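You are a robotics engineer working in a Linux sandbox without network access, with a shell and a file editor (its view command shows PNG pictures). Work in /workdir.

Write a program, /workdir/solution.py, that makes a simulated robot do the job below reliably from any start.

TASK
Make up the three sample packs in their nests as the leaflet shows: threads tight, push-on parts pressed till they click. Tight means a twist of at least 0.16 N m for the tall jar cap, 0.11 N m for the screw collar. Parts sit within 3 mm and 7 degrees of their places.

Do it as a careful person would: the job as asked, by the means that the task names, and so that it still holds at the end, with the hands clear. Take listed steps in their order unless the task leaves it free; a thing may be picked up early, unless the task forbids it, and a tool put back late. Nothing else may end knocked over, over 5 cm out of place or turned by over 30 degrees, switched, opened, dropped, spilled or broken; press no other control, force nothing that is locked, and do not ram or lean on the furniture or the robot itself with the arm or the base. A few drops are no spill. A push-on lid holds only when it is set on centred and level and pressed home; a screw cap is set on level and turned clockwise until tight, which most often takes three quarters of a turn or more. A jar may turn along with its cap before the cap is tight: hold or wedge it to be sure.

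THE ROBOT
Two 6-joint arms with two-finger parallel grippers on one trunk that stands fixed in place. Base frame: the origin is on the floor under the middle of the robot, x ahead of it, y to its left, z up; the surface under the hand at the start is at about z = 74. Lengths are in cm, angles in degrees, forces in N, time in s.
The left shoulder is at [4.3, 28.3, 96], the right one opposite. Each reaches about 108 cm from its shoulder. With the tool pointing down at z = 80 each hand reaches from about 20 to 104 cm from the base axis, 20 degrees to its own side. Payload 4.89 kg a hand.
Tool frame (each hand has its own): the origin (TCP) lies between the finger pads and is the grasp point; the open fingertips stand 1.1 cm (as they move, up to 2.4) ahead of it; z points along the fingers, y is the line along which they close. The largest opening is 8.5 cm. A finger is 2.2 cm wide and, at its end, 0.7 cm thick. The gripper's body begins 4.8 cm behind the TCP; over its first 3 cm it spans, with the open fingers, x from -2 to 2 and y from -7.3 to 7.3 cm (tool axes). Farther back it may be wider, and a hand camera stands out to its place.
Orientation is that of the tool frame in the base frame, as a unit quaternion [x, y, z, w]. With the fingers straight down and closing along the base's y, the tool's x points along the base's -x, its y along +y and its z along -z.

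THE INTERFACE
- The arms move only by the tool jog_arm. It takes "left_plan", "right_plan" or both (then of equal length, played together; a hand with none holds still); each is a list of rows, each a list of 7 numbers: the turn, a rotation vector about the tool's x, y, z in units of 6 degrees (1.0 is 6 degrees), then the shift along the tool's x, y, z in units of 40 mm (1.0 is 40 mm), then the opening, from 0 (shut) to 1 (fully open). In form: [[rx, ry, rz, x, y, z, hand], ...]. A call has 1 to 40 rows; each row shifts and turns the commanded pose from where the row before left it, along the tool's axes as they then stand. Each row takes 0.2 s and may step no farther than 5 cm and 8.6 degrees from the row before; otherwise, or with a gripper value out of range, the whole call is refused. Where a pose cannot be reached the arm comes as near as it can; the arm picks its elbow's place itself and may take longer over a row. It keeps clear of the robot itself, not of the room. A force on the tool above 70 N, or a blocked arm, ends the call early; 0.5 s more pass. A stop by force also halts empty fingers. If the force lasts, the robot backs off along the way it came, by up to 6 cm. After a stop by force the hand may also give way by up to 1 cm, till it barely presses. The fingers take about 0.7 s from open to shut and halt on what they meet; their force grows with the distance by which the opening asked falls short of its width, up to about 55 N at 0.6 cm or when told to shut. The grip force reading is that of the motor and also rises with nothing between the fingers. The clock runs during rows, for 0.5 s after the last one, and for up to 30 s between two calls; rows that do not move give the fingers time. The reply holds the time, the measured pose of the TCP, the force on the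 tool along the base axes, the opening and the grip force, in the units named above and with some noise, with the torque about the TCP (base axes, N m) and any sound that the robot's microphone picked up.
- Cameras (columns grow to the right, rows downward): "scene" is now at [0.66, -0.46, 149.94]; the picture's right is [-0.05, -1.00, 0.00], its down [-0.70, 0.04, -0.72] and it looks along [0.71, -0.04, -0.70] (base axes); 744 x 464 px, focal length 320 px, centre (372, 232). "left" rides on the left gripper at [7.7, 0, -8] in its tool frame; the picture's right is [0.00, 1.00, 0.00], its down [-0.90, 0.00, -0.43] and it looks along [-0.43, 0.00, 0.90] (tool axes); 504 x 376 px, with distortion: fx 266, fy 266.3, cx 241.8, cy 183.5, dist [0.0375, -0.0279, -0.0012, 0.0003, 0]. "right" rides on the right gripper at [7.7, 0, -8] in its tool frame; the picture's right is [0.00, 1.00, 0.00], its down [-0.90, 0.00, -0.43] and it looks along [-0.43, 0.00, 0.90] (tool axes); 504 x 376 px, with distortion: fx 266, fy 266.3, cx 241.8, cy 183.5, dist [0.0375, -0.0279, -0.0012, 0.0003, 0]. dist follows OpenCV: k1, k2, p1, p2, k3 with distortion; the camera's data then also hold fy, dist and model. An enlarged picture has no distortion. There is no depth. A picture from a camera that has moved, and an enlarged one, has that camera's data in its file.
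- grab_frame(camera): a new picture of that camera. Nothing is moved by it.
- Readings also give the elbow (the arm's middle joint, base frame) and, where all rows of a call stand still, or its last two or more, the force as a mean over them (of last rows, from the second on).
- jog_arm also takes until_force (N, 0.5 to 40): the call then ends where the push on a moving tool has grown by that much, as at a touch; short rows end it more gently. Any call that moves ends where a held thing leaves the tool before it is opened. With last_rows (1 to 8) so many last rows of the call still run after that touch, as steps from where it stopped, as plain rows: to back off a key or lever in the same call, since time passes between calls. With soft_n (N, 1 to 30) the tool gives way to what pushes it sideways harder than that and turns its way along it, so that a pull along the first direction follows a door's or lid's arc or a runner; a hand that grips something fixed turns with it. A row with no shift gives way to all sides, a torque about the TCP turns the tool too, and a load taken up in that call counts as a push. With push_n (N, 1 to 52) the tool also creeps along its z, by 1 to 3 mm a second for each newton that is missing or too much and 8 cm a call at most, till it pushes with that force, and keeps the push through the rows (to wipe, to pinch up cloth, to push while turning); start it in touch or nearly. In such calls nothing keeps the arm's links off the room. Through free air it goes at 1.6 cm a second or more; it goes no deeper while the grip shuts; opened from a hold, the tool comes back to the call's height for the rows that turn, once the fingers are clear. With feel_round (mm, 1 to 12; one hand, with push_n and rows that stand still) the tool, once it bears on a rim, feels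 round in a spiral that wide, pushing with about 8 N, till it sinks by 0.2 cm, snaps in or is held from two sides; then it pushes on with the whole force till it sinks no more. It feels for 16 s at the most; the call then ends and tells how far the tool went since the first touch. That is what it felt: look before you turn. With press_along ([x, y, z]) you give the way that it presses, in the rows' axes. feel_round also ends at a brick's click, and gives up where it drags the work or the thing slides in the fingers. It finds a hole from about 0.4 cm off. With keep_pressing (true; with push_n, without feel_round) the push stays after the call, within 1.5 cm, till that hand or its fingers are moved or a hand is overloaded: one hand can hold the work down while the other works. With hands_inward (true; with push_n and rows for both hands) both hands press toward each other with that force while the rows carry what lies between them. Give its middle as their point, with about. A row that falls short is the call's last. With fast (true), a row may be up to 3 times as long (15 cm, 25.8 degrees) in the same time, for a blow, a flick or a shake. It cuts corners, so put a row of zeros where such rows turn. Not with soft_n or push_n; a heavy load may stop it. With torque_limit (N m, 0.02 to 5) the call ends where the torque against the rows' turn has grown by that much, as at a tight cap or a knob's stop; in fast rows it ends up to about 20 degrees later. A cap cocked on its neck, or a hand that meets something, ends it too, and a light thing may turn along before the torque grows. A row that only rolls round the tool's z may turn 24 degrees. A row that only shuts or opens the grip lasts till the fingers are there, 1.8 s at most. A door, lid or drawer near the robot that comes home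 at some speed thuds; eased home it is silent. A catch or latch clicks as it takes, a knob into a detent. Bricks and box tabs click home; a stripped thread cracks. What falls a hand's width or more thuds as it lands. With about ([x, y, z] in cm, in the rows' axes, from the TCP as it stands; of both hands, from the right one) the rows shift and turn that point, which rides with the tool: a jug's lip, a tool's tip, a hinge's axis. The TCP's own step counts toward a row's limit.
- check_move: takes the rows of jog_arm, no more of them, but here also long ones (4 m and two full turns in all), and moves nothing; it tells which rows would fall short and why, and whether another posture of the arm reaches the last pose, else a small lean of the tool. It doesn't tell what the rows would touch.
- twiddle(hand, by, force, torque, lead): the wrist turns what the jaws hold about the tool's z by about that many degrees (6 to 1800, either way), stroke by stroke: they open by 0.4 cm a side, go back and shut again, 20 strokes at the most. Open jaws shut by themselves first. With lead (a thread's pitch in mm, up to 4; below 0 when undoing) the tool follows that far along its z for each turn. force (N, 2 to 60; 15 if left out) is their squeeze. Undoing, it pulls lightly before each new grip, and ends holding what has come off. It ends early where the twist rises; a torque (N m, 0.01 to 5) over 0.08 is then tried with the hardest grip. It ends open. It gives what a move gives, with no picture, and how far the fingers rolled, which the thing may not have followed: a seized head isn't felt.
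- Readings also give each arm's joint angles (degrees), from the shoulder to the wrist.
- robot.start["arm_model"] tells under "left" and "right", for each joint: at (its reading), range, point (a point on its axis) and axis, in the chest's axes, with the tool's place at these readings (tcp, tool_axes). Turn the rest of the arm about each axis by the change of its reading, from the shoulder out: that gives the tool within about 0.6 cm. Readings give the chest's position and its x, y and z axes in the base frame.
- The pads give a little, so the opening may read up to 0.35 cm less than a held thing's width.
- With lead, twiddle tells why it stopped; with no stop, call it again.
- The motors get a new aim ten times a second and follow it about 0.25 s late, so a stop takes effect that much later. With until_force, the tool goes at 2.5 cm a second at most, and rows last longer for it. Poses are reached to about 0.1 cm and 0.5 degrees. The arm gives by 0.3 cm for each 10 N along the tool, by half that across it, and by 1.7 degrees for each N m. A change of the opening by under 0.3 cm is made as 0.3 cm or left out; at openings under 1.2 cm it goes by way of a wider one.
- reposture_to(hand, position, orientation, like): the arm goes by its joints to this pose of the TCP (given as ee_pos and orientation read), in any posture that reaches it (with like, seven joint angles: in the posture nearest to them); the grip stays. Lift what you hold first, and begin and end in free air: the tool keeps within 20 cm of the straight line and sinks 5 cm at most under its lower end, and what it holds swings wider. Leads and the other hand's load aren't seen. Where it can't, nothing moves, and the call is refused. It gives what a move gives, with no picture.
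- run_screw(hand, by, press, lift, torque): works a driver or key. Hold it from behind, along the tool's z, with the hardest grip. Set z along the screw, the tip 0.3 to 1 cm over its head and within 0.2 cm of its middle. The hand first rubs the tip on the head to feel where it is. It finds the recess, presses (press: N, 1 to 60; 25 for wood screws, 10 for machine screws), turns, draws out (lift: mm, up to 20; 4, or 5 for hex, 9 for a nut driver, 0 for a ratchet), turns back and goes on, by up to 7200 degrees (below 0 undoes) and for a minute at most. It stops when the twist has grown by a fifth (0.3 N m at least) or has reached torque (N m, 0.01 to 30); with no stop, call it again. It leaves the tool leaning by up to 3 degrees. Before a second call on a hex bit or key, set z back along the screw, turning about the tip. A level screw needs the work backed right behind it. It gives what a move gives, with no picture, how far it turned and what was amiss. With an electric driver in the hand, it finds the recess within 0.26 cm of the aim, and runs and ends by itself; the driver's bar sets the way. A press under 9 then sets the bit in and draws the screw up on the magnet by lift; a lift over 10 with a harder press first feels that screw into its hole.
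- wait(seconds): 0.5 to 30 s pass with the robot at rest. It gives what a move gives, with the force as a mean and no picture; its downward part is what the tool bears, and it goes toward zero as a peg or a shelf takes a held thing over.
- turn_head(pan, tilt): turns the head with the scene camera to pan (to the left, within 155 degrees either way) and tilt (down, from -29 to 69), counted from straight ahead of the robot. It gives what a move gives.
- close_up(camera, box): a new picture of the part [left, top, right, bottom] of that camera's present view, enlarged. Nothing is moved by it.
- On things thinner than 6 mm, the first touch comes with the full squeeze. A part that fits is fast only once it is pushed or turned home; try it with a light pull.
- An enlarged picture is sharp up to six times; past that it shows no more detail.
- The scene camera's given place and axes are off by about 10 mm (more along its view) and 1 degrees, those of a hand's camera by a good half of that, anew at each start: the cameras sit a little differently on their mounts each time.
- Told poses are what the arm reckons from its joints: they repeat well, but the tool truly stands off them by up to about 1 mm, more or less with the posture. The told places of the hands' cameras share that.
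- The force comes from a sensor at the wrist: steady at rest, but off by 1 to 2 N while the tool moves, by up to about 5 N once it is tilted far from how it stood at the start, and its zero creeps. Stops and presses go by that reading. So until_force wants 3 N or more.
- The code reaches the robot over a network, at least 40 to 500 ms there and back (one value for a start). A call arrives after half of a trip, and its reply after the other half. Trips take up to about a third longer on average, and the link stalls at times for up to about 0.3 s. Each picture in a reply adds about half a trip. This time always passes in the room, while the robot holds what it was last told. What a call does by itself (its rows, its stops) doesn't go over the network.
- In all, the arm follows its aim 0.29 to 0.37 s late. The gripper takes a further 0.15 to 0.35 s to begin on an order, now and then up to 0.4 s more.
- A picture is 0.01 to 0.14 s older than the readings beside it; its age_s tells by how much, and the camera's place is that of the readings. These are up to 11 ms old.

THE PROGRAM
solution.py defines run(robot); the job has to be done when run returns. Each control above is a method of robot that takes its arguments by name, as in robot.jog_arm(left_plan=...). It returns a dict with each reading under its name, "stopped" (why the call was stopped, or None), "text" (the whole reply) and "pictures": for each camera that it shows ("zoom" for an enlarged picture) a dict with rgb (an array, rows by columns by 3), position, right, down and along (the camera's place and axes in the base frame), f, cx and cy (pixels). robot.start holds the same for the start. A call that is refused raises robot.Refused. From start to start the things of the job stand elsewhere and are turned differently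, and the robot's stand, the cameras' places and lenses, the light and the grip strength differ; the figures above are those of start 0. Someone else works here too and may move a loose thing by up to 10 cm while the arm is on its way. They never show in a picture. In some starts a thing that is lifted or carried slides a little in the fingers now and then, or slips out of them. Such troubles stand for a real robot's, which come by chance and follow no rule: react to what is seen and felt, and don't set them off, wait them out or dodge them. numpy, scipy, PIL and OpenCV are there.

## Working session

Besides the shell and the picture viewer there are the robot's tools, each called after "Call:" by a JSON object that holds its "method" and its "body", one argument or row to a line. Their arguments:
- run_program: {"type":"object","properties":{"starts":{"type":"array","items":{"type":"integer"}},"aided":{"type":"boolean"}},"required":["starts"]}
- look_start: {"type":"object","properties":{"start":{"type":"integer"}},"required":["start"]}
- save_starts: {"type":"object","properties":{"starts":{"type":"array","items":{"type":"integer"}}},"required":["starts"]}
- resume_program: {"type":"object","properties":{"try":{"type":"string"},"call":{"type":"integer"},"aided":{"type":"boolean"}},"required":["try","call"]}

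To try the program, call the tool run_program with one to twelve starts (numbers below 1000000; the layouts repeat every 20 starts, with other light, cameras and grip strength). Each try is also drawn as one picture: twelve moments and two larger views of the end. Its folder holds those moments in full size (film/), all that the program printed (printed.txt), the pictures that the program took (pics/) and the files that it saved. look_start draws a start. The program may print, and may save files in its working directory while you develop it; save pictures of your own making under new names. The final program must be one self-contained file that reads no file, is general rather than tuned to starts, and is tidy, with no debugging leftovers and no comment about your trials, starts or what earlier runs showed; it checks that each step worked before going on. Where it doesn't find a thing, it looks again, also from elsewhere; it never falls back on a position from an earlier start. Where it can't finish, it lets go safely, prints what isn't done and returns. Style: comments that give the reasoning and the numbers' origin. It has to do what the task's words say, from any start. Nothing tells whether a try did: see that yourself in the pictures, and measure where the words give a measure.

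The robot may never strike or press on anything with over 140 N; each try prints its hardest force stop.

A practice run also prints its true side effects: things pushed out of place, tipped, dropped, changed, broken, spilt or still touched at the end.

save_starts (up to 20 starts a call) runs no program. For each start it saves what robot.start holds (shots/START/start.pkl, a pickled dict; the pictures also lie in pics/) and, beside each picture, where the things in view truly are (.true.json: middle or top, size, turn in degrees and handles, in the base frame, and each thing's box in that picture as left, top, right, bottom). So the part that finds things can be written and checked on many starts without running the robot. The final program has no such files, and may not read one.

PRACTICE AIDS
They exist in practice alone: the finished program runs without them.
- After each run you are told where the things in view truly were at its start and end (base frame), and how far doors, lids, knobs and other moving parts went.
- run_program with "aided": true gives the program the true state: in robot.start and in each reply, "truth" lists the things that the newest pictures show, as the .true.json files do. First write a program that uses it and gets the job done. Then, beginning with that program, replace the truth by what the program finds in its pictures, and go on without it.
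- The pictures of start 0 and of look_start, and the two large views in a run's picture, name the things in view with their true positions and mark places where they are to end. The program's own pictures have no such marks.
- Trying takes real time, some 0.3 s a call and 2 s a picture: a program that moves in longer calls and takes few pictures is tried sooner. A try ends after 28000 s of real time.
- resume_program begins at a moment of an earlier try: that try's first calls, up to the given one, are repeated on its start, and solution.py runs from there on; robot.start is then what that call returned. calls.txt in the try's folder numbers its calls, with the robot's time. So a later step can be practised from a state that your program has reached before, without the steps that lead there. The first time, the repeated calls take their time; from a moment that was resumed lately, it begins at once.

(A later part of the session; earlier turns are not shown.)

```bash
cd /workdir; cat src/d_arm.py src/e_bench.py
```

```text
# ---------------------------------------------------------------------------
# Arms and hands
# ---------------------------------------------------------------------------

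DOWN = spin(y=180)  # fingers down, closing along y, the hand's camera on the robot's side
OPEN = 8.5


class Trouble(Exception):
    """A step did not work as it should; it can be tried again after a new look."""


def tip(gap):
    """How far the fingertips stand ahead of the TCP: they swing on links 5.75 cm long."""
    return np.sqrt(5.75 ** 2 - (3.7 - (8.53 - gap) / 2) ** 2) - 3.3


def finger_line(gap):
    """One finger from the pad's tip round its back to the palm, as (half thickness, y, z)."""
    y, z = gap / 2, tip(gap)
    return np.array([(1.1, y, z), (1.1, y + 0.7, z), (1.1, y + 1.35, z - 0.6), (1.15, y + 1.35, z - 4.0),
                     (1.4, y + 3.1, z - 4.6), (1.8, 6.2 + 0.1 * gap, -6.4 - 0.3 * gap), (2.0, 0.0, -8.2)])


def mirrored(points, sides=(1, -1)):
    return np.vstack([np.asarray(points) * [x, y, 1] for x in (1, -1) for y in sides])


def hand_pieces(gap):
    """The convex pieces of the hand that its own camera sees."""
    line, heel = finger_line(gap), (1.2, gap / 2, tip(gap) - 4.2)
    return [mirrored([*piece, heel], [side]) for piece in (line[:4], line[3:]) for side in (1, -1)] + [
        mirrored([(1.5, 2.0, -4.8), (2.0, 4.2, -8.2)])]


def hand_points(gap):
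    """Points on the hand's outside, close enough that no part fits between them."""
    line = finger_line(gap)
    fingers = np.vstack([np.linspace(a, b, int(np.linalg.norm(b - a)) + 2) for a, b in zip(line, line[1:-1])])
    body = [apply(spin(z=a), (3.8, 0, z)) for a in range(0, 360, 30) for z in (-10, -14, -18)]
    # The camera is a 2.4 cm cube on a bracket and may sit 1 cm off; a plug block stands opposite.
    camera = [(x, y, z) for x, z in ((5, -10), (6, -8.5), (7.5, -7.3), (9, -7.3), (10.3, -10), (-3.5, -8.2),
                                     (-5.5, -8.2), (-5.5, -12)) for y in (-1.5, 0, 1.5)]
    return np.vstack([mirrored(fingers), mirrored(fingers * [0, 1, 1])[:2 * len(fingers)],
                      mirrored([(1.5, 0, -4.8), (1.5, 2, -4.8)]), body, camera])


def camera_frame(picture):
    axes = np.column_stack([picture["right"], picture["down"], picture["along"]])
    return pose(Rotation.from_matrix(axes).as_matrix(), picture["position"])


def enlarge(robot, camera, lens, frame, points):
    """An enlarged picture that takes in these points, as far as the camera's field allows."""
    local = apply(inverse(frame), points)
    pixels = lens["f"] * local[:, :2] / np.maximum(local[:, 2:], 1) + [lens["cx"], lens["cy"]]
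    full = np.array(lens["rgb"].shape[1::-1])
    # Past six times an enlargement shows no more.
    size = full * np.clip((np.ptp(pixels, axis=0) / full).max(), 1 / 6, 1)
    corner = np.clip((pixels.min(0) + pixels.max(0) - size) / 2, 0, full - size)
    box = [int(round(value)) for value in (*corner, *corner + size)]
    return robot.close_up(camera=camera, box=box)["pictures"]["zoom"]


class Arm:
    """One arm with its hand and camera. `readings` is shared by both and holds the latest reply."""

    TURNING = [0, 1, 3, 4, 5, 6]  # the third of the seven told joints is a dummy

    def __init__(self, robot, readings, side):
        self.robot, self.readings, self.side = robot, readings, side
        self.sign = 1 if side == "left" else -1
        model = robot.start["arm_model"][side]
        chest = pose(np.transpose(robot.start["chest axes"]), robot.start["chest position"])
        self.home, self.home_frame = np.array(model["at"])[self.TURNING], self.frame
        self.hinges = apply(chest, model["point"])[self.TURNING]
        self.axes = np.array(model["axis"])[self.TURNING] @ chest[:3, :3].T
        # Near their ends joints leave no room to correct; a straight elbow also moves in jerks.
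        self.limits = np.array(model["range"])[self.TURNING] + [8, -8]
        self.lens = robot.start["pictures"][side]
        self.mount = inverse(self.frame) @ camera_frame(self.lens)
        self.opening = OPEN
        self.load = None  # the part in the hand
        self.hold = None  # its pose in the tool's frame

    def read(self, name):
        return np.array(self.readings[f"{self.side}_{name}"])

    @property
    def frame(self):
        return pose(Rotation.from_quat(self.read("orientation")).as_matrix(), self.read("ee_pos"))

    @property
    def joints(self):
        return self.read("joint angles")[self.TURNING]

    def forward(self, joints):
        """Tool poses, joint positions and joint axes for rows of joint angles."""
        moved, hinges, axes = np.tile(np.eye(4), (len(joints), 1, 1)), [], []
        for hinge, axis, angles in zip(self.hinges, self.axes, (joints - self.home).T):
            hinges.append(moved[:, :3, :3] @ hinge + moved[:, :3, 3])
            axes.append(moved[:, :3, :3] @ axis)
            turn = np.tile(np.eye(4), (len(joints), 1, 1))
            turn[:, :3, :3] = Rotation.from_rotvec(np.outer(angles, axis), degrees=True).as_matrix()
            moved = moved @ shift(*hinge) @ turn @ shift(*-hinge)
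        return moved @ self.home_frame, np.stack(hinges, 1), np.stack(axes, 1)

    def solve(self, frames):
        """Joint angles for tool poses, in the posture that the arm began in, and which are in reach."""
        frames = np.asarray(frames)
        joints = np.tile(self.home, (len(frames), 1))
        # The last joint starts out where it would stand for a tool that points straight down.
        joints[:, 5] += self.axes[5, 2] * np.array([yaw(f @ inverse(self.home_frame)) for f in frames])
        for _ in range(16):
            reached, hinges, axes = self.forward(joints)
            miss = frames[:, :3, 3] - reached[:, :3, 3]
            # A turn of one radian weighs like 25 cm, the length of the hand.
            miss = np.c_[miss, 25 * np.radians(rotvec(frames @ np.linalg.inv(reached)))]
            slopes = np.concatenate([np.cross(axes, reached[:, None, :3, 3] - hinges), 25 * axes], 2)
            step = np.linalg.solve(slopes @ slopes.transpose(0, 2, 1) + np.eye(6), slopes @ miss[..., None])
            step = np.degrees(step[..., 0])
            joints += step / np.maximum(abs(step).max(1, keepdims=True) / 25, 1)
            joints[:, 2] = np.maximum(joints[:, 2], 5)
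        joints[:, 5] = wrap(joints[:, 5])
        within = ((joints > self.limits[:, 0]) & (joints < self.limits[:, 1])).all(1)
        return joints, within & (np.linalg.norm(miss, axis=1) < 0.05)

    def outside(self, frames, joints, points):
        """These points of the hand, and the undersides of the wrist's housings, at each pose."""
        hand = points @ frames[:, :3, :3].transpose(0, 2, 1) + frames[:, None, :3, 3]
        housing = np.array([(0, 0, -6.5)] + [apply(spin(z=a), (7, 0, -3)) for a in range(0, 360, 60)])
        wrist = self.forward(joints)[1][:, 3:, None] + housing
        return np.concatenate([hand, wrist.reshape(len(frames), -1, 3)], 1)

    def jog(self, rows, **options):
        plan = [[*map(float, row), float(self.opening / OPEN)] for row in rows]
        self.readings.update(self.robot.jog_arm(**{f"{self.side}_plan": plan}, **options))
        if self.load and self.read("finger_gap") < 0.5:
            raise Trouble(f"the {self.load.name} is no longer in the fingers")
        return self.readings["stopped"]

    def rest(self, rows, **options):
        return self.jog([[0] * 6] * rows, **options)

    def jaws(self, opening):
        self.opening = min(opening, OPEN)
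        self.rest(1)

    def follow(self, frames, step=4.8, **options):
        """Straight lines through the poses; a pose given twice makes a row of rest.

        Returns why the arm was stopped, or None.
        """
        while frames:
            track = [self.frame]
            for goal in frames:
                here = track[-1]
                turn, way = rotvec(inverse(here) @ goal), goal[:3, 3] - here[:3, 3]
                count = int(max(np.linalg.norm(way) / step, np.linalg.norm(turn) / 8.4)) + 1
                track += [shift(*way * k / count) @ here @ spin(*turn * k / count) for k in range(1, count + 1)]
            moves = [inverse(a) @ b for a, b in zip(track, track[1:41])]
            stopped = self.jog([[*rotvec(move) / 6, *move[:3, 3] / 4] for move in moves], **options)
            if stopped:
                return stopped
            frames = track[41:]
        return None

    def miss(self, goal):
        """How far the fingers are from a pose; a degree counts as the 0.1 cm it makes over their length."""
        error = inverse(goal) @ self.frame
        return max(np.linalg.norm(error[:3, 3]), 0.1 * np.linalg.norm(rotvec(error)))

    def move(self, frames, step=4.8):
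        """Goes through the poses and comes to rest at the last."""
        stopped = self.follow([*frames, frames[-1], frames[-1]], step)
        if self.miss(frames[-1]) > 0.6:
            raise Trouble(f"the {self.side} arm did not get where it should: {stopped}")

    def trim(self, goal):
        """A move ends within 0.1 cm; a second small one gets a third of that."""
        for _ in range(3):
            if self.miss(goal) > 0.045:
                self.follow([goal, goal], step=1.0)

    def look(self, points, margin):
        """A view of these points and `margin` cm round them."""
        camera = self.frame @ self.mount
        around = margin * np.array([camera[:3, 0], -camera[:3, 0], camera[:3, 1], -camera[:3, 1]])
        points = (np.reshape(points, (-1, 1, 3)) + around).reshape(-1, 3)
        view = View(enlarge(self.robot, self.side, self.lens, camera, points), camera)
        pieces = hand_pieces(float(self.read("finger_gap")))
        view.blind |= view.outline([apply(self.frame, piece) for piece in pieces], 0.2)
        return view


# ---------------------------------------------------------------------------
# The bench: where things are, and where the hands may go
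# ---------------------------------------------------------------------------


class Bench:
    # Maps cover x from 0 to 140 and y from -90 to 90, with x down the rows.
    CELL, CORNER, CELLS = 0.25, np.array([0.0, -90.0]), (560, 720)

    def __init__(self):
        self.parts = leaflet_parts()
        self.fixture = Thing("fixture", Fixture(), PALE, ("sky", "black"))
        self.leaflet = Thing("leaflet", Board(), ("paper",), ("white",))
        self.stand = Thing("dip tube stand", FULL_STAND, PALE, ("sky",))
        self.dip_pump = next(part for part in self.parts if part.shape is DIP_PUMP)
        self.held = None
        self.mat = np.zeros(self.CELLS, np.uint8)
        self.ground = np.zeros(self.CELLS, np.float32)

    def cells(self, points):
        return (points[..., 1::-1] - self.CORNER[::-1]) / self.CELL

    def at(self, chart, points):
        column, row = np.moveaxis(np.int32(self.cells(points) + 0.5), -1, 0)
        return chart[np.clip(row, 0, self.CELLS[0] - 1), np.clip(column, 0, self.CELLS[1] - 1)]

    def seat(self, part):
        """The part's pose once it is fitted."""
        return self.fixture.frame @ shift(y=part.nest * Fixture.PITCH, z=Fixture.FLOOR + part.seat)

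    def pack(self, part):
        return [other for other in self.parts if other.fitted and other.nest == part.nest]

    def hung(self, thing):
        return thing is self.dip_pump and self.stand.shape is FULL_STAND

    def placed(self):
        """Everything whose place on the bench is known."""
        things = [self.fixture, self.leaflet, self.stand, *self.parts]
        return [thing for thing in things if thing.frame is not None and thing is not self.held]

    def on_fixture(self, thing):
        if thing.frame is None:
            return False
        x, y, z = apply(inverse(self.fixture.frame) @ thing.frame, thing.shape.middle)
        return abs(x) < 4.3 and abs(y) < 14.5 and apply(thing.frame, thing.shape.points)[:, 2].min() > TABLE + 0.5

    def read_layout(self, view):
        """Finds the fixture, the leaflet and the free mat in a view of the whole bench."""
        for thing in (self.fixture, self.leaflet):
            found = view.candidates(thing, [shift(z=TABLE) @ spin(z=a) for a in range(-40, 41, 2)])
            frame, score = max(found, key=lambda entry: entry[1], default=(None, 0))
            thing.frame = frame if score > 0.45 else None
        if self.fixture.frame is None:
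            raise Trouble("the fixture is not in sight")
        rows, columns = np.indices(self.CELLS)
        pixels = view.project(np.dstack([rows * self.CELL, columns * self.CELL + self.CORNER[1], 0 * rows + TABLE]))
        mat = np.uint8(view.pick(view.showing(("mat",)), pixels))
        count, patches, stats, _ = cv2.connectedComponentsWithStats(mat)
        paint(self.mat, np.argwhere(patches == 1 + stats[1:, cv2.CC_STAT_AREA].argmax())[:, ::-1], 1)
        # What hides the mat's rear part over more than a part's width is a bin (7.5 cm high),
        # unless it is the leaflet; the partition rises behind the mat.
        other = self.mat & ~mat & (rows * self.CELL > self.fixture.frame[0, 3])
        for thing in (self.fixture, self.leaflet):
            if thing.frame is not None:
                other &= ~view.pick(view.outline(thing.shape.slices(thing.frame), 2.0), pixels)
        bins = cv2.morphologyEx(np.uint8(other), cv2.MORPH_OPEN, np.ones((20, 36), np.uint8))
        self.ground = np.float32(grow(bins, 1 / self.CELL)) * (TABLE + 8)
        self.ground[np.nonzero(self.mat.any(1))[0].max() - int(3 / self.CELL):] = TABLE + 50

    def observe(self, views, wanted=None):
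        """Updates the places of the loose things on the mat; returns those that were seen."""
        loose = [thing for thing in (self.stand, *self.parts)
                 if not (thing is self.held or self.hung(thing) or self.on_fixture(thing))]
        found = []
        for view in views:
            # Pale parts cannot be told from the fixture or the leaflet behind them; others can.
            for thing in self.placed():
                if thing not in loose and not self.hung(thing):
                    pale = view.showing(PALE) if thing in (self.fixture, self.leaflet) else 1
                    view.blind |= view.outline(thing.shape.slices(thing.frame), 0.6) & pale
            for thing in loose:
                for frame, score in view.candidates(thing, thing.rests()):
                    found.append((score + self.likelihood(thing, frame, view, thing is wanted), thing, frame, view))
        seen = []
        for score, thing, frame, view in sorted(found, key=lambda entry: -entry[0]):
            # A label or the pod's cream looks like a small white part; the better match has it.
            beyond = view.eye + 1.5 * (apply(frame, [thing.shape.middle]) - view.eye)
            taken = any(other.shape.hides(other.frame, beyond, view.eye)[0] for other in seen)
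            if score > 0.42 and thing not in seen and not taken:
                thing.frame = frame
                seen.append(thing)
        if self.hung(self.dip_pump) and self.stand in seen:
            self.dip_pump.frame = self.stand.frame @ HUNG
            seen.append(self.dip_pump)
        return seen

    def likelihood(self, thing, frame, view, wanted):
        """What to add to a match's score for where it puts the thing."""
        spot = apply(frame, thing.shape.middle)
        if not self.at(self.mat, spot) or self.at(self.ground, spot):
            return -1
        if self.leaflet.frame is not None:
            # The leaflet's own drawings show the same parts.
            if view.pick(view.outline(self.leaflet.shape.slices(self.leaflet.frame), 0), view.project(frame[:3, 3])):
                return -1
        if thing.frame is None:
            return 0
        way = np.linalg.norm((spot - apply(thing.frame, thing.shape.middle))[:2])
        if way < 2.5 and not thing.upset:
            return 0.1
        # Someone may have moved it by 10 cm; what fell may have rolled anywhere.
        return -1 if way > 13 and not thing.upset else 0 if wanted else -0.3

    def heights(self, without=()):
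        """The height of whatever stands on each cell of the bench."""
        chart = np.zeros(self.CELLS, np.float32)
        pieces = [piece for thing in self.placed() if thing not in without
                  for piece in thing.shape.slices(thing.frame)]
        for piece in sorted(pieces, key=lambda piece: piece[:, 2].max()):
            paint(chart, self.cells(piece), float(piece[:, 2].max()))
        return np.maximum(chart, self.ground)

    def crowding(self, arm, frames, gap, without=(), lift=0.0):
        """A cost for each pose of the hand, endless where it is out of reach or touches something.

        The hand also has to reach `lift` cm above the pose. Returns the costs and the joint angles.
        """
        frames = np.array(frames)
        joints, reached = arm.solve(frames)
        if lift:
            reached &= arm.solve(shift(z=lift) @ frames)[1]
        points, chart = arm.outside(frames, joints, hand_points(gap)), self.heights(without)
        costs = np.where(reached & (points[..., 2].min(1) > TABLE + 0.15), 0, np.inf)
        for room, cost in ((1.5, 1), (0.9, 3), (0.4, np.inf)):
            near = self.at(grow(chart, room / self.CELL), points) + room / 2 > points[..., 2]
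            costs[near.any(1)] += cost
        return costs, joints

    def route(self, arm, goal, points):
        """Poses from where the hand is to `goal`: up, across and down, no higher than it has to be.

        If the straight way leads over the leaflet, one that bows towards the robot is taken.
        """
        start, end = arm.frame, arm.solve([goal])[0][0]
        chart = np.maximum(grow(self.heights(), 2.0 / self.CELL), TABLE)
        routes = []
        for bow in (0, 8, 16, 24):
            # Steps of 1.5 cm or 2.7 degrees; every third pose makes one row.
            count = 3 * int(max((apart(start, goal) + 2 * bow) / 4.5, abs(end - arm.joints)[3:].max() / 8.1) + 1)
            share = np.linspace(0, 1, count + 1)[:, None]
            frames = arm.forward(arm.joints + share * (end - arm.joints))[0]
            frames[:, :3, 3] = start[:3, 3] + share * (goal - start)[:3, 3] - 4 * share * (1 - share) * [bow, 0, 0]
            frames[0], frames[-1] = start, goal
            outside = arm.outside(frames, arm.solve(frames)[0], points)
            z = frames[:, 2, 3] + np.maximum((self.at(chart, outside) + 1.2 - outside[..., 2]).max(1), 0)
            z = (z - 1.0 * abs(np.arange(count + 1)[:, None] - np.arange(count + 1))).max(1)
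            frames[:, 2, 3] = np.minimum(np.maximum.accumulate(z), np.maximum.accumulate(z[::-1])[::-1])
            if arm.solve(frames[1:])[1].all():
                climb = max(z.max() - max(start[2, 3], goal[2, 3], TABLE + 18), 0)
                routes.append((3 * climb + bow, frames))
                if climb < 1:
                    break
        if not routes:
            raise Trouble(f"no clear way for the {arm.side} arm")
        frames = min(routes, key=lambda entry: entry[0])[1]
        # The arm lags its aim; a row of rest keeps it from cutting the corners.
        return [frames[0]] * 2 + list(frames[::3]) + [frames[-1], goal]

    def free_spots(self, arm, part, count):
        """Places on the mat near a part that the arm reaches with ease and where a hand has room."""
        free = np.uint8(self.heights([part]) == 0) & self.mat
        room = cv2.distanceTransform(free, cv2.DIST_L2, 3) * self.CELL
        spots = np.array([(x, y, TABLE) for x in range(36, 90, 3) for y in range(-60, 61, 3)], float)
        reach = np.linalg.norm((spots - arm.hinges[0])[:, :2], axis=1)
        costs = (np.linalg.norm((spots - part.frame[:3, 3])[:, :2], axis=1)
                 + 8 * np.maximum(9 - self.at(room, spots), 0) + 5 * np.maximum(abs(reach - 62) - 12, 0))
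        chosen = []
        for _ in range(count):
            chosen.append(spots[costs.argmin()])
            costs[np.linalg.norm(spots - chosen[-1], axis=1) < 8] = np.inf
        return chosen
```

```bash
cd /workdir; cat src/f_job.py | head -420
```

```text
# ---------------------------------------------------------------------------
# The job
# ---------------------------------------------------------------------------


@dataclass
class Plan:
    """How a part is taken, and where it goes: to its seat if `final`, else to a better spot on the mat."""

    grip: np.ndarray
    width: float
    opening: float
    goal: np.ndarray
    final: bool


class Job:
    def __init__(self, robot):
        self.robot, self.readings, self.bench = robot, dict(robot.start), Bench()
        self.arms = [Arm(robot, self.readings, side) for side in ("left", "right")]
        self.active = None
        self.scene_error = np.eye(4)

    # ----- moving about

    def travel(self, arm, goal, opening=None):
        """Takes the hand to a pose, clear of all that is known; the other arm makes room first."""
        if self.active not in (None, arm):
            self.park()
        self.active = arm
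        points = [hand_points(float(arm.read("finger_gap"))), hand_points(opening or arm.opening)]
        if arm.load:
            points[1] = apply(arm.hold, arm.load.shape.points[::3])
        route = self.bench.route(arm, goal, np.vstack(points))
        arm.opening = opening or arm.opening
        arm.move(route)

    @staticmethod
    def parking(arm):
        """Beside the bench's near corner: out of the other arm's way and of the head's view."""
        return shift(42, 54 * arm.sign, TABLE + 30) @ DOWN

    def park(self):
        if self.active:
            self.travel(self.active, self.parking(self.active), OPEN)
            self.active = None

    def aim(self, arm, target, turns, angle, distances):
        """Brings the hand's camera to look at a point, `angle` off the vertical.

        `turns` are the sides to look from (0 is the robot's); turns and distances come best first.
        """
        frames, costs = [], []
        for (i, turn), (j, distance), lean in product(enumerate(turns), enumerate(distances), (0, 10, 20)):
            # Leaning the fingers away from the robot gains reach.
            frame = spin(y=-lean) @ spin(z=turn) @ DOWN
            ray = apply(spin(z=turn) @ spin(y=-angle), (0, 0, -1))
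            camera = frame @ arm.mount
            if camera[:3, 2] @ ray > np.cos(np.radians(25)):
                frames.append(shift(*target - distance * ray - camera[:3, 3]) @ frame)
                costs.append(2 * i + j + lean / 8)
        costs = costs + 10 * self.bench.crowding(arm, frames, OPEN, lift=1.0)[0]
        if costs.min() >= 30:
            return False
        self.travel(arm, frames[costs.argmin()], OPEN)
        return True

    def arm_for(self, spot):
        """The arm whose shoulder is nearer."""
        return min(self.arms, key=lambda arm: np.linalg.norm((spot - arm.hinges[0])[:2]))

    # ----- finding things

    def scene_views(self):
        """The whole bench from the head, and six enlargements that overlap by more than a part."""
        lens = self.robot.grab_frame(camera="scene")["pictures"]["scene"]
        pictures = [lens]
        for x, y in product((50, 86), (42, 0, -42)):
            corners = np.array(list(product((x - 21, x + 21), (y - 25, y + 25), (TABLE, TABLE + 8))))
            pictures.append(enlarge(self.robot, "scene", lens, camera_frame(lens), corners))
        return pictures

    def read_scene(self, pictures, layout=False):
        views = [View(picture, self.scene_error @ camera_frame(picture)) for picture in pictures]
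        if layout:
            self.bench.read_layout(views[0])
        return self.bench.observe(views[1:])

    def survey(self):
        """Finds everything from the head, then puts all three cameras right on the fixture."""
        for arm in self.arms:
            arm.move([shift(z=TABLE + 30 - arm.frame[2, 3]) @ arm.frame, self.parking(arm)])
        for pan, head_tilt in ((0, 48), (10, 42), (-10, 54)):
            self.readings.update(self.robot.turn_head(pan=pan, tilt=head_tilt))
            pictures = self.scene_views()
            try:
                self.read_scene(pictures, layout=True)
                break
            except Trouble as trouble:
                print(f"looking again: {trouble}")
        else:
            raise Trouble("the fixture was not found")
        from_head = self.bench.fixture.frame
        for arm in self.arms[::-1]:
            self.calibrate(arm)
        # The head camera's error of a degree shifts the whole bench by some 2 cm.
        fixture = self.bench.fixture.frame
        self.scene_error = shift(*(fixture - from_head)[:2, 3])
        for thing in self.bench.placed():
            thing.frame = None
        self.read_scene(pictures, layout=True)
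        self.bench.fixture.frame = fixture

    def calibrate(self, arm):
        """Finds how the camera truly sits on the hand, and the fixture's pose, from views all round it."""
        fixture, views, poses = self.bench.fixture, [], []
        for turn, distance in ((0, 30), (-80, 22), (80, 22), (0, 20), (40, 26), (-40, 26)):
            middle = apply(fixture.frame, (0, 0, Fixture.TOP))
            if len(views) < 4 and self.aim(arm, middle, [turn, 0.8 * turn], 25, [distance, distance + 3]):
                view = arm.look(middle, 12)
                frame = view.match(fixture, fixture.frame, 4)[0]
                frame = view.measure(fixture.shape, frame, [0.4, 0.4, 0.5, 1, 1, 2])[0]
                frame, share = view.measure(fixture.shape, frame, [0.1, 0.1, 0.2, 0.7, 0.7, 0.5])
                if share > 0.55:
                    fixture.frame = shift(*frame[:2, 3], TABLE) @ spin(z=yaw(frame))
                    views.append(view)
                    poses.append(frame)
        if len(views) < 3:
            raise Trouble(f"the {arm.side} camera does not make out the fixture")

        # Nine unknowns: the camera's shift and turn on its mount, the fixture's x, y and yaw.
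        def placed(values):
            return fixture.frame @ shift(*values[6:8]) @ spin(z=values[8])

        def camera(view):
            return lambda values: inverse(placed(values)) @ view.frame @ nudge(values[:6])

        def misses(values):
            return np.ravel([view.project(points, camera(view)(values)) - view.project(apply(frame, points))
                             for view, frame in zip(views, poses)])

        points, tangents = fixture.shape.lines
        values = least_squares(misses, np.zeros(9)).x
        seen = [view.sees(apply(frame, points)) for view, frame in zip(views, poses)]
        sights = [(view, points[s], tangents[s], camera(view)) for view, s in zip(views, seen)]
        values, share = fit_edges(sights, values, [1.0] * 9, [4, 3, 2, 2])
        if share < 0.5:
            raise Trouble(f"the views of the {arm.side} camera do not agree")
        arm.mount, fixture.frame = arm.mount @ nudge(values[:6]), placed(values)

    def look_round(self, spot, part):
        """Looks down on the mat round a spot, wide enough for a part moved by 10 cm."""
        arm = self.arm_for(spot)
        if not self.aim(arm, spot, [0, 30, -30, 60, -60], 20, [26, 30, 22]):
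            return False
        view = arm.look(spot, 16)
        sought = self.bench.stand if self.bench.hung(part) else part
        if part not in self.bench.observe([view], sought):
            return False
        part.frame, share = self.remeasure(view, part, 0.2, 8)
        return share > 0.3

    def remeasure(self, view, part, way, turn):
        """A part's pose from its edges, given about how far off and turned it may be."""
        bench, lying = self.bench, tilt(part.frame) > 10
        spread = [way, way, 0.07, 0, 0, turn if part.period or lying else 0]
        behind = [bench.stand] if bench.hung(part) else []
        if bench.on_fixture(part):
            spread[2:5], behind = (way, 2, 2), [bench.fixture, *bench.pack(part)]
        elif lying:
            spread[2:5] = 0.1, 3, 3
        return view.measure(part.shape, part.frame, spread, behind=behind)

    def find(self, part):
        """Looks where the part was, then over the whole bench from the head, then patch by patch."""
        def look_there():
            return part.frame is not None and self.look_round(apply(part.frame, part.shape.middle), part)

        def forget():
            part.frame, part.upset, part.front_known = None, True, False
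            if self.bench.hung(part):
                self.bench.stand.frame = None

        if self.bench.on_fixture(part) or look_there():
            return
        forget()
        self.park()
        self.read_scene(self.scene_views())
        if look_there():
            return
        for y, x in product((12, 38, -12, -38), (45, 66, 87)):
            forget()
            if self.look_round(np.array([x, y, TABLE]), part) and look_there():
                return
        raise Trouble(f"the {part.name} is nowhere to be seen")

    def find_front(self, arm, part):
        """Looks at a container from several sides until its label shows, and turns its frame to it."""
        blank, facing = set(), yaw(part.frame)
        sides = wrap(facing, 90) + np.array([0, 90, -90, 180]) if part.period else np.array([0, 100, -100, 180])
        sides, closer = list(sides), False
        while sides:
            side = sides.pop(0)
            target = apply(part.frame, (0, 0, np.mean(part.label[:2])))
            if not self.aim(arm, target, side + np.array([0, 15, -15, 30, -30]), 38, [17, 19, 22, 25]):
                continue
            view = arm.look(apply(part.frame, part.shape.points), 1.0)
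            frame, share = self.remeasure(view, part, 0.15, 3)
            if share < 0.4:
                raise Trouble(f"the {part.name} is not where it was")
            part.frame, front = frame, None
            if part.period:
                verdicts = {face: view.label_on_face(part, face) for face in (0, 90, 180, 270)}
                blank |= {face for face, verdict in verdicts.items() if verdict is not None and not verdict}
                labelled = [face for face, verdict in verdicts.items() if verdict]
                # A side that the arm cannot get round to is the front if the other three are blank.
                if labelled or (len(blank) == 3 and not sides):
                    front = (labelled or list(set(verdicts) - blank))[0]
            elif label := view.label_on_round(part):
                front = label[0]
                if not label[1] and not closer:
                    sides, closer, part.front_known = [yaw(frame) + front], True, True
                    part.frame = frame @ spin(z=front)
                    continue
            if front is not None:
                part.frame, part.front_known = frame @ spin(z=front), True
                return
        if len(blank) == 3:
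            part.frame = part.frame @ spin(z=({0, 90, 180, 270} - blank).pop())
        # With no label in sight it goes in as it is; in its pocket it can be seen from all sides.
        part.front_known = True

    # ----- taking and setting down

    def plan(self, arm, part):
        """Prefers a straight grip from above that also seats the part; else finds a stop on the way."""
        bench, upright = self.bench, tilt(part.frame) < 20
        any_turn = range(0, 360, 15)
        turns = {0: any_turn, 90: (0, 90, 180, 270), 360: (0, 15, -15, 180, 165, -165)}[part.period]
        straight = [(turn, 0, back) for turn in turns for back in (0, 0.8)[:1 + (part.width == 5.2)]]
        leaning = [(turn, lean, back) for turn in turns for lean in range(-165, 181, 15) if lean
                   for back in (0, 0.3, 0.6)]
        keyed = part.label or part.period
        seats = [bench.seat(part) @ spin(z=turn) for turn in ([0] if keyed else any_turn)]
        plan = upright and self.best_plan(arm, part, straight, seats, True)
        if not plan and part is bench.dip_pump:
            # It cannot stand on its tube, and it needs no push: any grip will do.
            plan = self.best_plan(arm, part, leaning, seats[::2], True)
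        elif not plan:
            # Half a turn over is too much for one grip: an upturned part is laid on its side first.
            tilts = (0, 20) if tilt(part.frame) < 115 else (60, 115)
            rests = [rest for rest in part.rests() if tilts[0] <= tilt(rest) < tilts[1]]
            rests = [spin(z=a) @ rests[0] for a in range(0, 360, 30)] if rests else []
            goals = [shift(*spot[:2]) @ rest for spot in bench.free_spots(arm, part, 2) for rest in rests]
            plan = self.best_plan(arm, part, straight * upright + leaning, goals, False)
        if not plan:
            raise Trouble(f"no grip on the {part.name} is free and in reach")
        return plan

    def best_plan(self, arm, part, ways, goals, final):
        def slant(frames):
            return np.array([180 - tilt(frame) for frame in frames])

        grips = [(*part.grip(*way), way[2]) for way in ways]
        grips = [grip for grip in grips if slant([part.frame @ grip[0]])[0] < 55]
        if not grips or not goals:
            return None
        own = [part, self.bench.stand] if self.bench.hung(part) else [part, *self.bench.pack(part)]
        width, picks = max(grip[1] for grip in grips), np.array([part.frame @ grip[0] for grip in grips])
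        # 0.8 cm of play on each side, or half that where the part stands close to others.
        for opening in (width + 1.6, width + 0.8):
            costs, joints = self.bench.crowding(arm, picks, opening, own, lift=4.0)
            costs += (slant(picks) / 25 + 8 * abs(picks[:, 2, 1]) + [2 * grip[2] for grip in grips]
                      + abs(joints - arm.joints)[:, 5] / 300)
            pairs = [(i, goal) for i in np.argsort(costs)[:30] if costs[i] < np.inf for goal in goals
                     if slant([goal @ grips[i][0]])[0] < 55]
            if not pairs:
                continue
            chosen = [i for i, _ in pairs]
            puts = [shift(z=part.short * final) @ goal @ grips[i][0] for i, goal in pairs]
            lift = part.entry - part.short + 2 if final else 4.0
            totals, ends = self.bench.crowding(arm, puts, width + 1.0, own, lift)
            totals += costs[chosen] + slant(puts) / 25 + abs(ends - joints[chosen])[:, 5] / 200
            # The camera sees most from the robot's side, and the arm has most room there.
            totals += abs(ends[:, 5]) / 300
            if totals.min() < np.inf:
                i, goal = pairs[totals.argmin()]
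                return Plan(grips[i][0], grips[i][1], opening, goal, final)
        return None

    def take(self, arm, part, plan):
        """Measures the part once more from just above, then lowers the fingers round it and shuts them."""
        def over(height):
            return shift(z=height) @ part.frame @ plan.grip

        top = apply(part.frame, part.shape.points)[:, 2].max()
        clear = top + 1.0 - apply(over(0), hand_points(plan.opening))[:, 2].min()
        self.travel(arm, over(clear), plan.opening)
        view = arm.look(apply(part.frame, part.shape.points), 1.0)
        frame, share = self.remeasure(view, part, 0.15, 3)
        if share < 0.45:
            raise Trouble(f"the {part.name} is not where it was")
        part.frame = frame
        arm.move([over(clear - 0.5)], step=1.0)
        if arm.follow([over(0)], step=0.45, until_force=8) and arm.miss(over(0)) > 0.3:
            part.upset = True
            raise Trouble(f"the fingers met something beside the {part.name}")
        arm.trim(over(0))
        # Shutting pushes the part to the middle between the pads.
        hold = inverse(arm.frame) @ part.frame
        hold[1, 3] -= apply(hold, part.shape.middle)[1]
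        arm.jaws(0)
        # The pads give: the opening reads up to 0.35 cm under the width.
        if not -0.45 < arm.read("finger_gap") - plan.width < 0.25:
            part.upset = True
            raise Trouble(f"the fingers did not shut on the {part.name}")
        arm.load, arm.hold, self.bench.held = part, hold, part
        if self.bench.hung(part):
            self.bench.stand.shape = STAND

    def check_hold(self, arm, view):
        """Measures the part in the fingers; it may have slid along them or swung between them."""
        part, tool = arm.load, arm.frame
        turn = 1.0 if part.period else 0
        slid, share = view.measure(part.shape, tool @ arm.hold, [0.06, 0.03, 0.25, 0, 0.3, turn], tool)
        swung, better = view.measure(part.shape, tool @ arm.hold, [0.2, 0.03, 0.4, 0, 7, turn], tool)
        # A small part shows its tilt only to some 2 degrees, so a swing has to fit clearly better.
        if better > share + 0.15:
            slid, share = swung, better
        if share > 0.45:
            arm.hold = inverse(tool) @ slid
        return share > 0.45

    def release(self, arm):
        """Opens just enough to come free, and draws the fingers up past the part's top."""
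        part = arm.load
        part.frame, arm.load, self.bench.held = arm.frame @ arm.hold, None, None
        arm.jaws(float(arm.read("finger_gap")) + 1.0)
        top = apply(part.frame, part.shape.points)[:, 2].max()
        rise = top + 1.0 - apply(arm.frame, hand_points(arm.opening))[:, 2].min()
        goal = shift(z=max(rise, 1.0)) @ arm.frame
        # Coming off a pressed part can read as its loss and end the first call.
        if arm.follow([goal], step=1.5):
            arm.move([goal], step=1.5)

    def set_down(self, arm, goal):
        part = arm.load
        self.travel(arm, shift(z=1.5) @ goal @ inverse(arm.hold))
        self.check_hold(arm, arm.look(apply(arm.frame @ arm.hold, part.shape.points), 1.0))
        arm.move([shift(z=0.8) @ goal @ inverse(arm.hold)], step=1.0)
        arm.follow([shift(z=-0.4) @ goal @ inverse(arm.hold)], step=0.2, until_force=4)
        self.release(arm)
        part.upset = tilt(goal) > 10
        part.front_known = False

    # ----- fitting

    def line_up(self, arm, goal):
        """Measures the held part and its seat in one picture, so that the arm's own errors cancel."""
        part, bench = arm.load, self.bench
        mouth = apply(goal, (0, 0, part.entry))
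        rim = mouth + 2.5 * np.array([(1, 1, 0), (1, -1, 0), (-1, 1, 0), (-1, -1, 0), (0, 0, -1.2)])
        view = arm.look(np.vstack([apply(arm.frame @ arm.hold, part.shape.points), rim]), 0.7)
        self.check_hold(arm, view)
        part.frame = arm.frame @ arm.hold
        below = Group(bench.pack(part) or [bench.fixture], mouth)
        moved, share = view.measure(below, np.eye(4), [0.08, 0.08, 0.03, 0, 0, 0], behind=[part])
        seat = bench.seat(part)
        return shift(*(seat - goal)[:3, 3] + (share > 0.4) * moved[:3, 3] * [1, 1, 0]) @ goal

    def insert(self, arm, goal):
        """Lowers the part until it meets resistance; True if that is where it should be."""
        part = arm.load

        def tool(height):
            return shift(z=height) @ goal @ inverse(arm.hold)

        def left():
            return (arm.frame @ arm.hold)[2, 3] - goal[2, 3] - part.short

        arm.move([tool(part.entry + 0.5)], step=1.0)
        arm.trim(tool(part.entry + 0.5))
        # A leaning hand's finger corners reach the rim 1.5 cm sooner.
        allowed = 0.33 + 1.5 * (tilt(tool(0)) < 170)
        # A chamfer that guides the part adds some newtons of drag, so a stop is tried again harder.
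        for force in (5, 12):
            arm.follow([tool(part.short - 0.35)], step=0.25, until_force=force)
            if left() < allowed:
                return True
        arm.rest(3, push_n=10, feel_round=3)
        arm.follow([shift(z=-max(left(), 0) - 0.3) @ arm.frame], step=0.25, until_force=8)
        return left() < allowed

    def press(self, arm):
        """Pushes the held part, harder each time, until it clicks."""
        for force in (20, 35, 50):
            if self.clicked():
                break
            arm.rest(8, push_n=force)
        return self.clicked()

    def clicked(self):
        return any(sound in self.readings["text"] for sound in ("snap", "click"))

    def roll_range(self, arm, axis):
        """How far the hand can roll back and ahead round a pack, in degrees clockwise."""
        part, rolls = arm.load, np.arange(-320, 321, 8)
        frames = [axis @ spin(z=-roll) @ inverse(axis) @ shift(z=-0.3) @ arm.frame for roll in rolls]
        costs = self.bench.crowding(arm, frames, part.width + 1.0, self.bench.pack(part))[0]
        last = arm.joints[5] - arm.axes[5, 2] * rolls
        blocked = (costs > 1) | (last < arm.limits[5, 0]) | (last > arm.limits[5, 1])
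        return (max(rolls[blocked & (rolls < 0)], default=-328) + 8,
                min(rolls[blocked & (rolls > 0)], default=328) - 8)

    def screw(self, arm):
        """Turns the held cap clockwise, stroke by stroke, until the wrist feels it tight.

        The pocket keeps the square container from turning along.
```

```bash
cd /workdir; cat src/f_job.py | tail -n +421
```

```text
        """
        part = arm.load
        axis = pose(at=(arm.frame @ arm.hold)[:3, 3])
        # Nearly twice the twist asked for allows for the sensor's 0.03 N m and the thread's drag.
        wanted, turned, near = 1.8 * part.twist + 0.02, 0.0, False
        # The threads take some two turns; one that takes five has not caught.
        while turned < 1800:
            back, ahead = self.roll_range(arm, axis)
            if ahead < 16:
                arm.load = None
                arm.jaws(part.width + 1.0)
                arm.jog([[0, 0, back / 6 / 14, 0, 0, 0]] * 14 + [[0] * 6])
                arm.trim(shift(*axis[:2, 3], arm.frame[2, 3]) @ spin(z=yaw(arm.frame @ DOWN)) @ DOWN)
                arm.hold = inverse(arm.frame) @ shift(*axis[:2, 3], arm.frame[2, 3] - tip(part.width) - part.bite)
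                arm.jaws(0)
                arm.load = part
                if back > -16:
                    return False
                continue
            # A stop by torque overshoots and springs back, so the last degrees go in small steps.
            before = arm.joints[5]
            rolls = [4, 4, 4] if near else range(8, ahead + 1, 8)
            frames = [axis @ spin(z=-roll) @ inverse(axis) @ arm.frame for roll in rolls]
            stopped = arm.follow(frames, **({} if near else {"push_n": 5, "torque_limit": 0.09}))
            turned += max(abs(arm.joints[5] - before), 4)
            twist = arm.read("wrist_torque")[2]
            if near and twist > wanted:
                return True
            near = bool(stopped) or twist > 0.08
        return False

    def assemble(self, arm, goal):
        """Brings the held part to its seat, fits it and lets go; True if the hand felt it go home."""
        part = arm.load
        for _ in range(3):
            self.travel(arm, shift(z=part.entry + 1.3) @ goal @ inverse(arm.hold))
            goal = self.line_up(arm, goal)
            if self.insert(arm, goal):
                home = self.press(arm) if part.clicks else self.screw(arm) if part.twist else True
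                if home or part.twist:
                    self.release(arm)
                    return home
        raise Trouble(f"the {part.name} does not go onto its seat")

    def check(self, arm, part):
        """Looks at the fitted part, from the front if it has one; True if it sits as it should."""
        bench, seat = self.bench, self.bench.seat(part)
        part.frame = seat @ spin(z=0 if part.label or part.period else yaw(inverse(seat) @ part.frame))
        if part.label or part.shape is PISTON:
            turns = yaw(seat) + np.array([0, 15, -15])
            target = apply(seat, (0, 0, np.mean(part.label[:2]) if part.label else 4))
            self.aim(arm, target, turns, 38, [17, 19, 22, 25])
        view = arm.look(apply(seat, part.shape.points), 1.5)
        if part.shape is PISTON:
            return self.check_piston(view, part)
        turn = 2 if part.period else 0
        frame, share = view.measure(part.shape, part.frame, [0.08, 0.08, 0.2, 1, 1, turn],
                                    behind=[bench.fixture, *bench.pack(part)])
        if share < 0.4:
            part.frame, part.upset = None, True
            return False
        part.frame = frame
        if part.label and part.period and view.label_on_face(part, 0) is False:
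            part.front_known = False
        elif part.label and not part.period:
            label = view.label_on_round(part)
            part.frame, part.front_known = frame @ spin(z=label[0] if label else 0), bool(label and label[1])
        error = inverse(seat) @ part.frame
        turned = abs(yaw(error)) if part.label or part.period else 0
        # The task allows 3 mm and 7 degrees; this leaves room for the measurement's own error.
        return (np.linalg.norm(error[:3, 3]) < 0.27 and tilt(error) < 4 and turned < 4
                and (part.front_known or not part.label))

    def check_piston(self, view, part):
        return True

    def let_go(self):
        """After a mishap: sets down what is still held and takes the hand up."""
        arm = self.active
        if arm is None:
            return
        part = arm.load
        if part and arm.read("finger_gap") < 0.5:
            # It is looked for under the place where it left the fingers.
            part.frame = shift(*(arm.frame @ arm.hold)[:2, 3], TABLE)
            part.upset, part.front_known, arm.load, self.bench.held = True, False, None, None
        elif part:
            spot = self.bench.free_spots(arm, part, 1)[0]
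            held = arm.frame @ arm.hold
            lowest = apply(pose(held[:3, :3]), part.shape.points)[:, 2].min()
            self.set_down(arm, pose(held[:3, :3], spot - [0, 0, lowest]))
        elif arm.opening == 0:
            arm.jaws(float(arm.read("finger_gap")) + 1.5)

    def fit(self, part):
        for _ in range(8):
            try:
                self.find(part)
                arm = self.arm_for(part.frame[:3, 3])
                if part.label and not part.front_known and tilt(part.frame) < 20:
                    self.find_front(arm, part)
                plan = self.plan(arm, part)
                self.take(arm, part, plan)
                if not plan.final:
                    self.set_down(arm, plan.goal)
                    continue
                felt = self.assemble(arm, plan.goal)
                if self.check(arm, part) and felt:
                    part.frame, part.fitted = self.bench.seat(part), True
                    return
                print(f"the {part.name} does not sit as it should")
                if part.clicks or part.twist:
                    return
            except Trouble as trouble:
                print(f"trying again: {trouble}")
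                self.let_go()

    def work(self):
        self.survey()
        for part in self.bench.parts:
            before = self.bench.parts[:self.bench.parts.index(part)]
            if all(other.fitted for other in before if other.nest == part.nest):
                self.fit(part)
        self.park()


def run(robot):
    job = Job(robot)
    try:
        job.work()
    except (Trouble, robot.Refused) as trouble:
        print(f"stopped: {trouble}")
    missing = [part.name for part in job.bench.parts if not part.fitted]
    print("not done: " + ", ".join(missing) if missing else "all three packs are made up")
```

```bash
cd /workdir; cat dev/load.py; ls runs; ls runs/012_start1 runs/012_start1/pics | head -40; cat shots/0/pics/000_scene.true.json | head -60; cat solution.py | head -60
```

```text
import glob,pickle,time,sys
SRC=''.join(open(f).read() for f in sorted(glob.glob('/workdir/src/[a-z]_*.py')))
open('/tmp/sol.py','w').write(SRC)
exec(compile(SRC,'/tmp/sol.py','exec'))
np.set_printoptions(precision=3,suppress=True,linewidth=170)
PAL=np.uint8([(0,70,0),(255,255,255),(220,200,140),(255,120,160),(255,200,0),(130,60,0),(0,220,200),(140,190,255),(40,90,255),(0,0,160),(0,0,0)])
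def draw(v,P=None,im=None,col=(255,0,0)):
    if im is None:
        im=np.uint8(v.rgb).copy(); im[v.blind>0]=im[v.blind>0]//2+np.uint8([0,0,90])
    if P is not None:
        for u in v.project(P):
            if abs(u).max()<5000: cv2.circle(im,tuple(np.int32(np.round(u*16))),10,col,-1,cv2.LINE_AA,4)
    return im
def sheet(ims,cols,path='/tmp/a.png',sc=1,flip=True):
    H=max(i.shape[0] for i in ims); W=max(i.shape[1] for i in ims); rows=(len(ims)+cols-1)//cols
    M=np.zeros((rows*H,cols*W,3),np.uint8)
    for k,i in enumerate(ims): M[k//cols*H:k//cols*H+i.shape[0],k%cols*W:k%cols*W+i.shape[1]]=i[::-1,::-1] if flip else i
    cv2.imwrite(path,cv2.resize(M,None,fx=sc,fy=sc,interpolation=cv2.INTER_AREA)[...,::-1])
002_start0
003_start0
004_start0
005_start0
006_start0
007_start0
008_start0
009_start0
010_start0
012_start1
012_start2
012_start3
012_start4
012_start5
012_start6
013_start0
014_start0
runs/012_start1:
calls.txt
data.pkl
film
film.png
pics
printed.txt
solution.py

runs/012_start1/pics:
000_left.json
000_left.png
000_right.json
000_right.png
000_scene.json
000_scene.png
003_scene.json
003_scene.png
004_zoom.json
004_zoom.png
005_zoom.json
005_zoom.png
006_zoom.json
006_zoom.png
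007_zoom.json
007_zoom.png
008_zoom.json
008_zoom.png
009_zoom.json
009_zoom.png
011_zoom.json
011_zoom.png
012_zoom.json
012_zoom.png
015_zoom.json
015_zoom.png
016_zoom.json
016_zoom.png
{"time_s": 0.0, "things": [{"name": "square jar", "centre": [65.2, -4.5, 76.3], "size": [5.2, 5.2, 4.7], "yaw": -47.0, "tilt": 0, "foot_top_z": [74.0, 78.7], "box": [369, 247, 391, 271]}, {"name": "refill pod", "centre": [73.9, 32.5, 76.2], "size": [4.4, 4.4, 4.4], "yaw": -28.0, "tilt": 0, "foot_top_z": [74.0, 78.4], "box": [255, 232, 271, 250]}, {"name": "sealing disc", "centre": [97.5, 39.3, 75.0], "size": [4.3, 4.3, 2.0], "yaw": -149.0, "tilt": 0, "foot_top_z": [74.0, 76.0], "box": [259, 196, 266, 204]}, {"name": "square bottle", "centre": [94.3, -22.4, 78.0], "size": [3.8, 3.8, 8.0], "yaw": 22.0, "tilt": 0, "foot_top_z": [74.0, 82.0], "box": [417, 184, 431, 207]}, {"name": "dip tube pump", "centre": [82.9, -17.7, 79.2], "size": [2.2, 2.2, 9.0], "yaw": -65.0, "tilt": 0, "foot_top_z": [74.7, 83.7], "box": [413, 202, 420, 210]}, {"name": "airless barrel", "centre": [79.3, -39.3, 77.9], "size": [3.4, 3.4, 7.8], "yaw": 155.0, "tilt": 0, "foot_top_z": [74.0, 81.8], "box": [473, 209, 489, 232]}, {"name": "follower piston", "centre": [69.5, -13.6, 74.8], "size": [2.6, 2.6, 1.6], "yaw": 4.0, "tilt": 0, "foot_top_z": [74.0, 75.6], "box": [403, 246, 412, 255]}, {"name": "tall jar cap", "centre": [60.9, 15.8, 75.5], "size": [5.5, 5.5, 3.1], "yaw": 42.0, "tilt": 0, "foot_top_z": [74.0, 77.1], "box": [302, 262, 322, 283]}, {"name": "screw collar", "centre": [59.8, -22.8, 74.9], "size": [3.1, 3.1, 1.9], "yaw": 29.0, "tilt": 0, "foot_top_z": [74.0, 75.9], "box": [436, 267, 447, 279]}, {"name": "spout head", "centre": [86.1, -32.6, 75.0], "size": [1.9, 3.6, 2.0], "yaw": 25.0, "tilt": 0, "foot_top_z":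 [74.0, 76.0], "box": [450, 211, 460, 219]}, {"name": "airless pump", "centre": [72.5, -45.2, 75.8], "size": [3.4, 3.4, 3.7], "yaw": 143.0, "tilt": 0, "foot_top_z": [74.0, 77.7], "box": [497, 234, 509, 245]}, {"name": "airless actuator", "centre": [90.5, 40.4, 74.8], "size": [2.2, 2.2, 1.6], "yaw": 143.0, "tilt": 0, "foot_top_z": [74.0, 75.6], "box": [249, 208, 256, 215]}, {"name": "blue overcap", "centre": [85.5, 32.0, 75.5], "size": [3.5, 3.5, 3.1], "yaw": 84.0, "tilt": 0, "foot_top_z": [74.0, 77.1], "box": [267, 212, 279, 225]}, {"name": "dip tube stand", "centre": [82.9, -17.7, 77.6], "size": [5.4, 5.4, 7.2], "yaw": -65.0, "tilt": 0, "foot_top_z": [74.0, 81.2], "box": [407, 208, 422, 229]}]}import numpy as np, cv2, pickle, time
from scipy.spatial.transform import Rotation as Rot
DOWN = np.diag([-1.0, 1.0, -1.0])
def rz(d): return Rot.from_euler('z', d, degrees=True).as_matrix()
def ry(d): return Rot.from_euler('y', d, degrees=True).as_matrix()
def rx(d): return Rot.from_euler('x', d, degrees=True).as_matrix()
class Bot:
    def __init__(s, robot):
        s.r = robot; s.last = robot.start; s.open = {'left':1.0,'right':1.0}
    def pose(s, h):
        return np.array(s.last[h+'_ee_pos']), Rot.from_quat(s.last[h+'_orientation']).as_matrix()
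    def rows(s, h, p1, R1, grip=None, step=4.0, astep=8.0, start=None):
        p0, R0 = start or s.pose(h)
        if grip is None: grip = s.open[h]
        rv = Rot.from_matrix(R0.T @ R1).as_rotvec()
        n = max(1, int(np.ceil(max(np.linalg.norm(p1-p0)/step, np.degrees(np.linalg.norm(rv))/astep))))
        out = []
        for i in range(n):
            Ri = R0 @ Rot.from_rotvec(rv*i/n).as_matrix()
            d = Ri.T @ (p1-p0)/n
            out.append([*map(float,np.degrees(rv)/n/6), *map(float,d/4), float(grip)])
        return out
    def jog(s, h, rows, **k):
        for i in range(0,len(rows),40):
            s.last = s.r.jog_arm(**{h+'_plan':rows[i:i+40]}, **k)
        s.open[h] = rows[-1][6]
        return s.last
    def go(s, h, p, R=None, grip=None, step=4.0, astep=8.0, **k):
        if R is None: R = s.pose(h)[1]
        r = s.jog(h, s.rows(h, np.array(p,float), R, grip, step, astep), **k)
        q, Q = s.pose(h)
        print('go', h, np.round(p,2), 'err', np.round(q-p,2), np.round(np.degrees(Rot.from_matrix(Q@R.T).as_rotvec()),2), 'F', r[h+'_force'], 'gap', r[h+'_finger_gap'], r[h+'_gripper_force'], r['stopped'], 't', r['time'], list(r.get('pictures',{})))
        return r
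def project(pic, P):
    d = np.atleast_2d(P) - np.array(pic['position'])
    z = d @ np.array(pic['along']); x = d @ np.array(pic['right'])/z; y = d @ np.array(pic['down'])/z
    if 'dist' in pic:
        k1,k2,p1,p2,k3 = pic['dist']; r2 = x*x+y*y; g = 1+k1*r2+k2*r2*r2+k3*r2**3
        x, y = x*g+2*p1*x*y+p2*(r2+2*x*x), y*g+p1*(r2+2*y*y)+2*p2*x*y
    return np.stack([pic['f']*x+pic['cx'], pic.get('fy',pic['f'])*y+pic['cy']], -1)
def handcam(b, h):
    p, R = b.pose(h)
    return dict(position=p+R@np.array([7.7,0,-8]), right=R@np.array([0,1.,0]), down=R@np.array([-0.903,0,-0.43]), along=R@np.array([-0.43,0,0.903]), f=266., fy=266.3, cx=241.8, cy=183.5, dist=[0.0375,-0.0279,-0.0012,0.0003,0])
def zoom_at(b, h, P, half):
    c = handcam(b,h); u = project(c,P)[0]; z = (np.array(P)-c['position'])@c['along']; w = half*266/z
    box = [int(u[0]-w*1.34), int(u[1]-w), int(u[0]+w*1.34), int(u[1]+w)]
    r = b.r.close_up(camera=h, box=box)
    print('zoom', h, P, box, r['text'], r['pictures']['zoom']['f'])
    return r['pictures']['zoom']
CAM_T = np.array([7.7,0,-8.]); CAM_A = np.array([-0.43,0,0.903])
def view_pose(P, dist, yaw, lean):
    R = rz(yaw) @ ry(lean) @ DOWN
    return np.array(P) - dist*(R@CAM_A) - R@CAM_T, R
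def settle(b,h,n=2):
    r = b.jog(h, [[0,0,0,0,0,0,b.open[h]]]*n); return r
SHOTS=[]
def keep(b,h,pic,tag):
    p,R = b.pose(h)
    SHOTS.append(dict(pic=pic,hand=h,p=p,R=R,tag=tag,joints=b.last[h+'_joint angles'],gap=b.last[h+'_finger_gap']))
    pickle.dump(SHOTS,open('shots.pkl','wb'))
```

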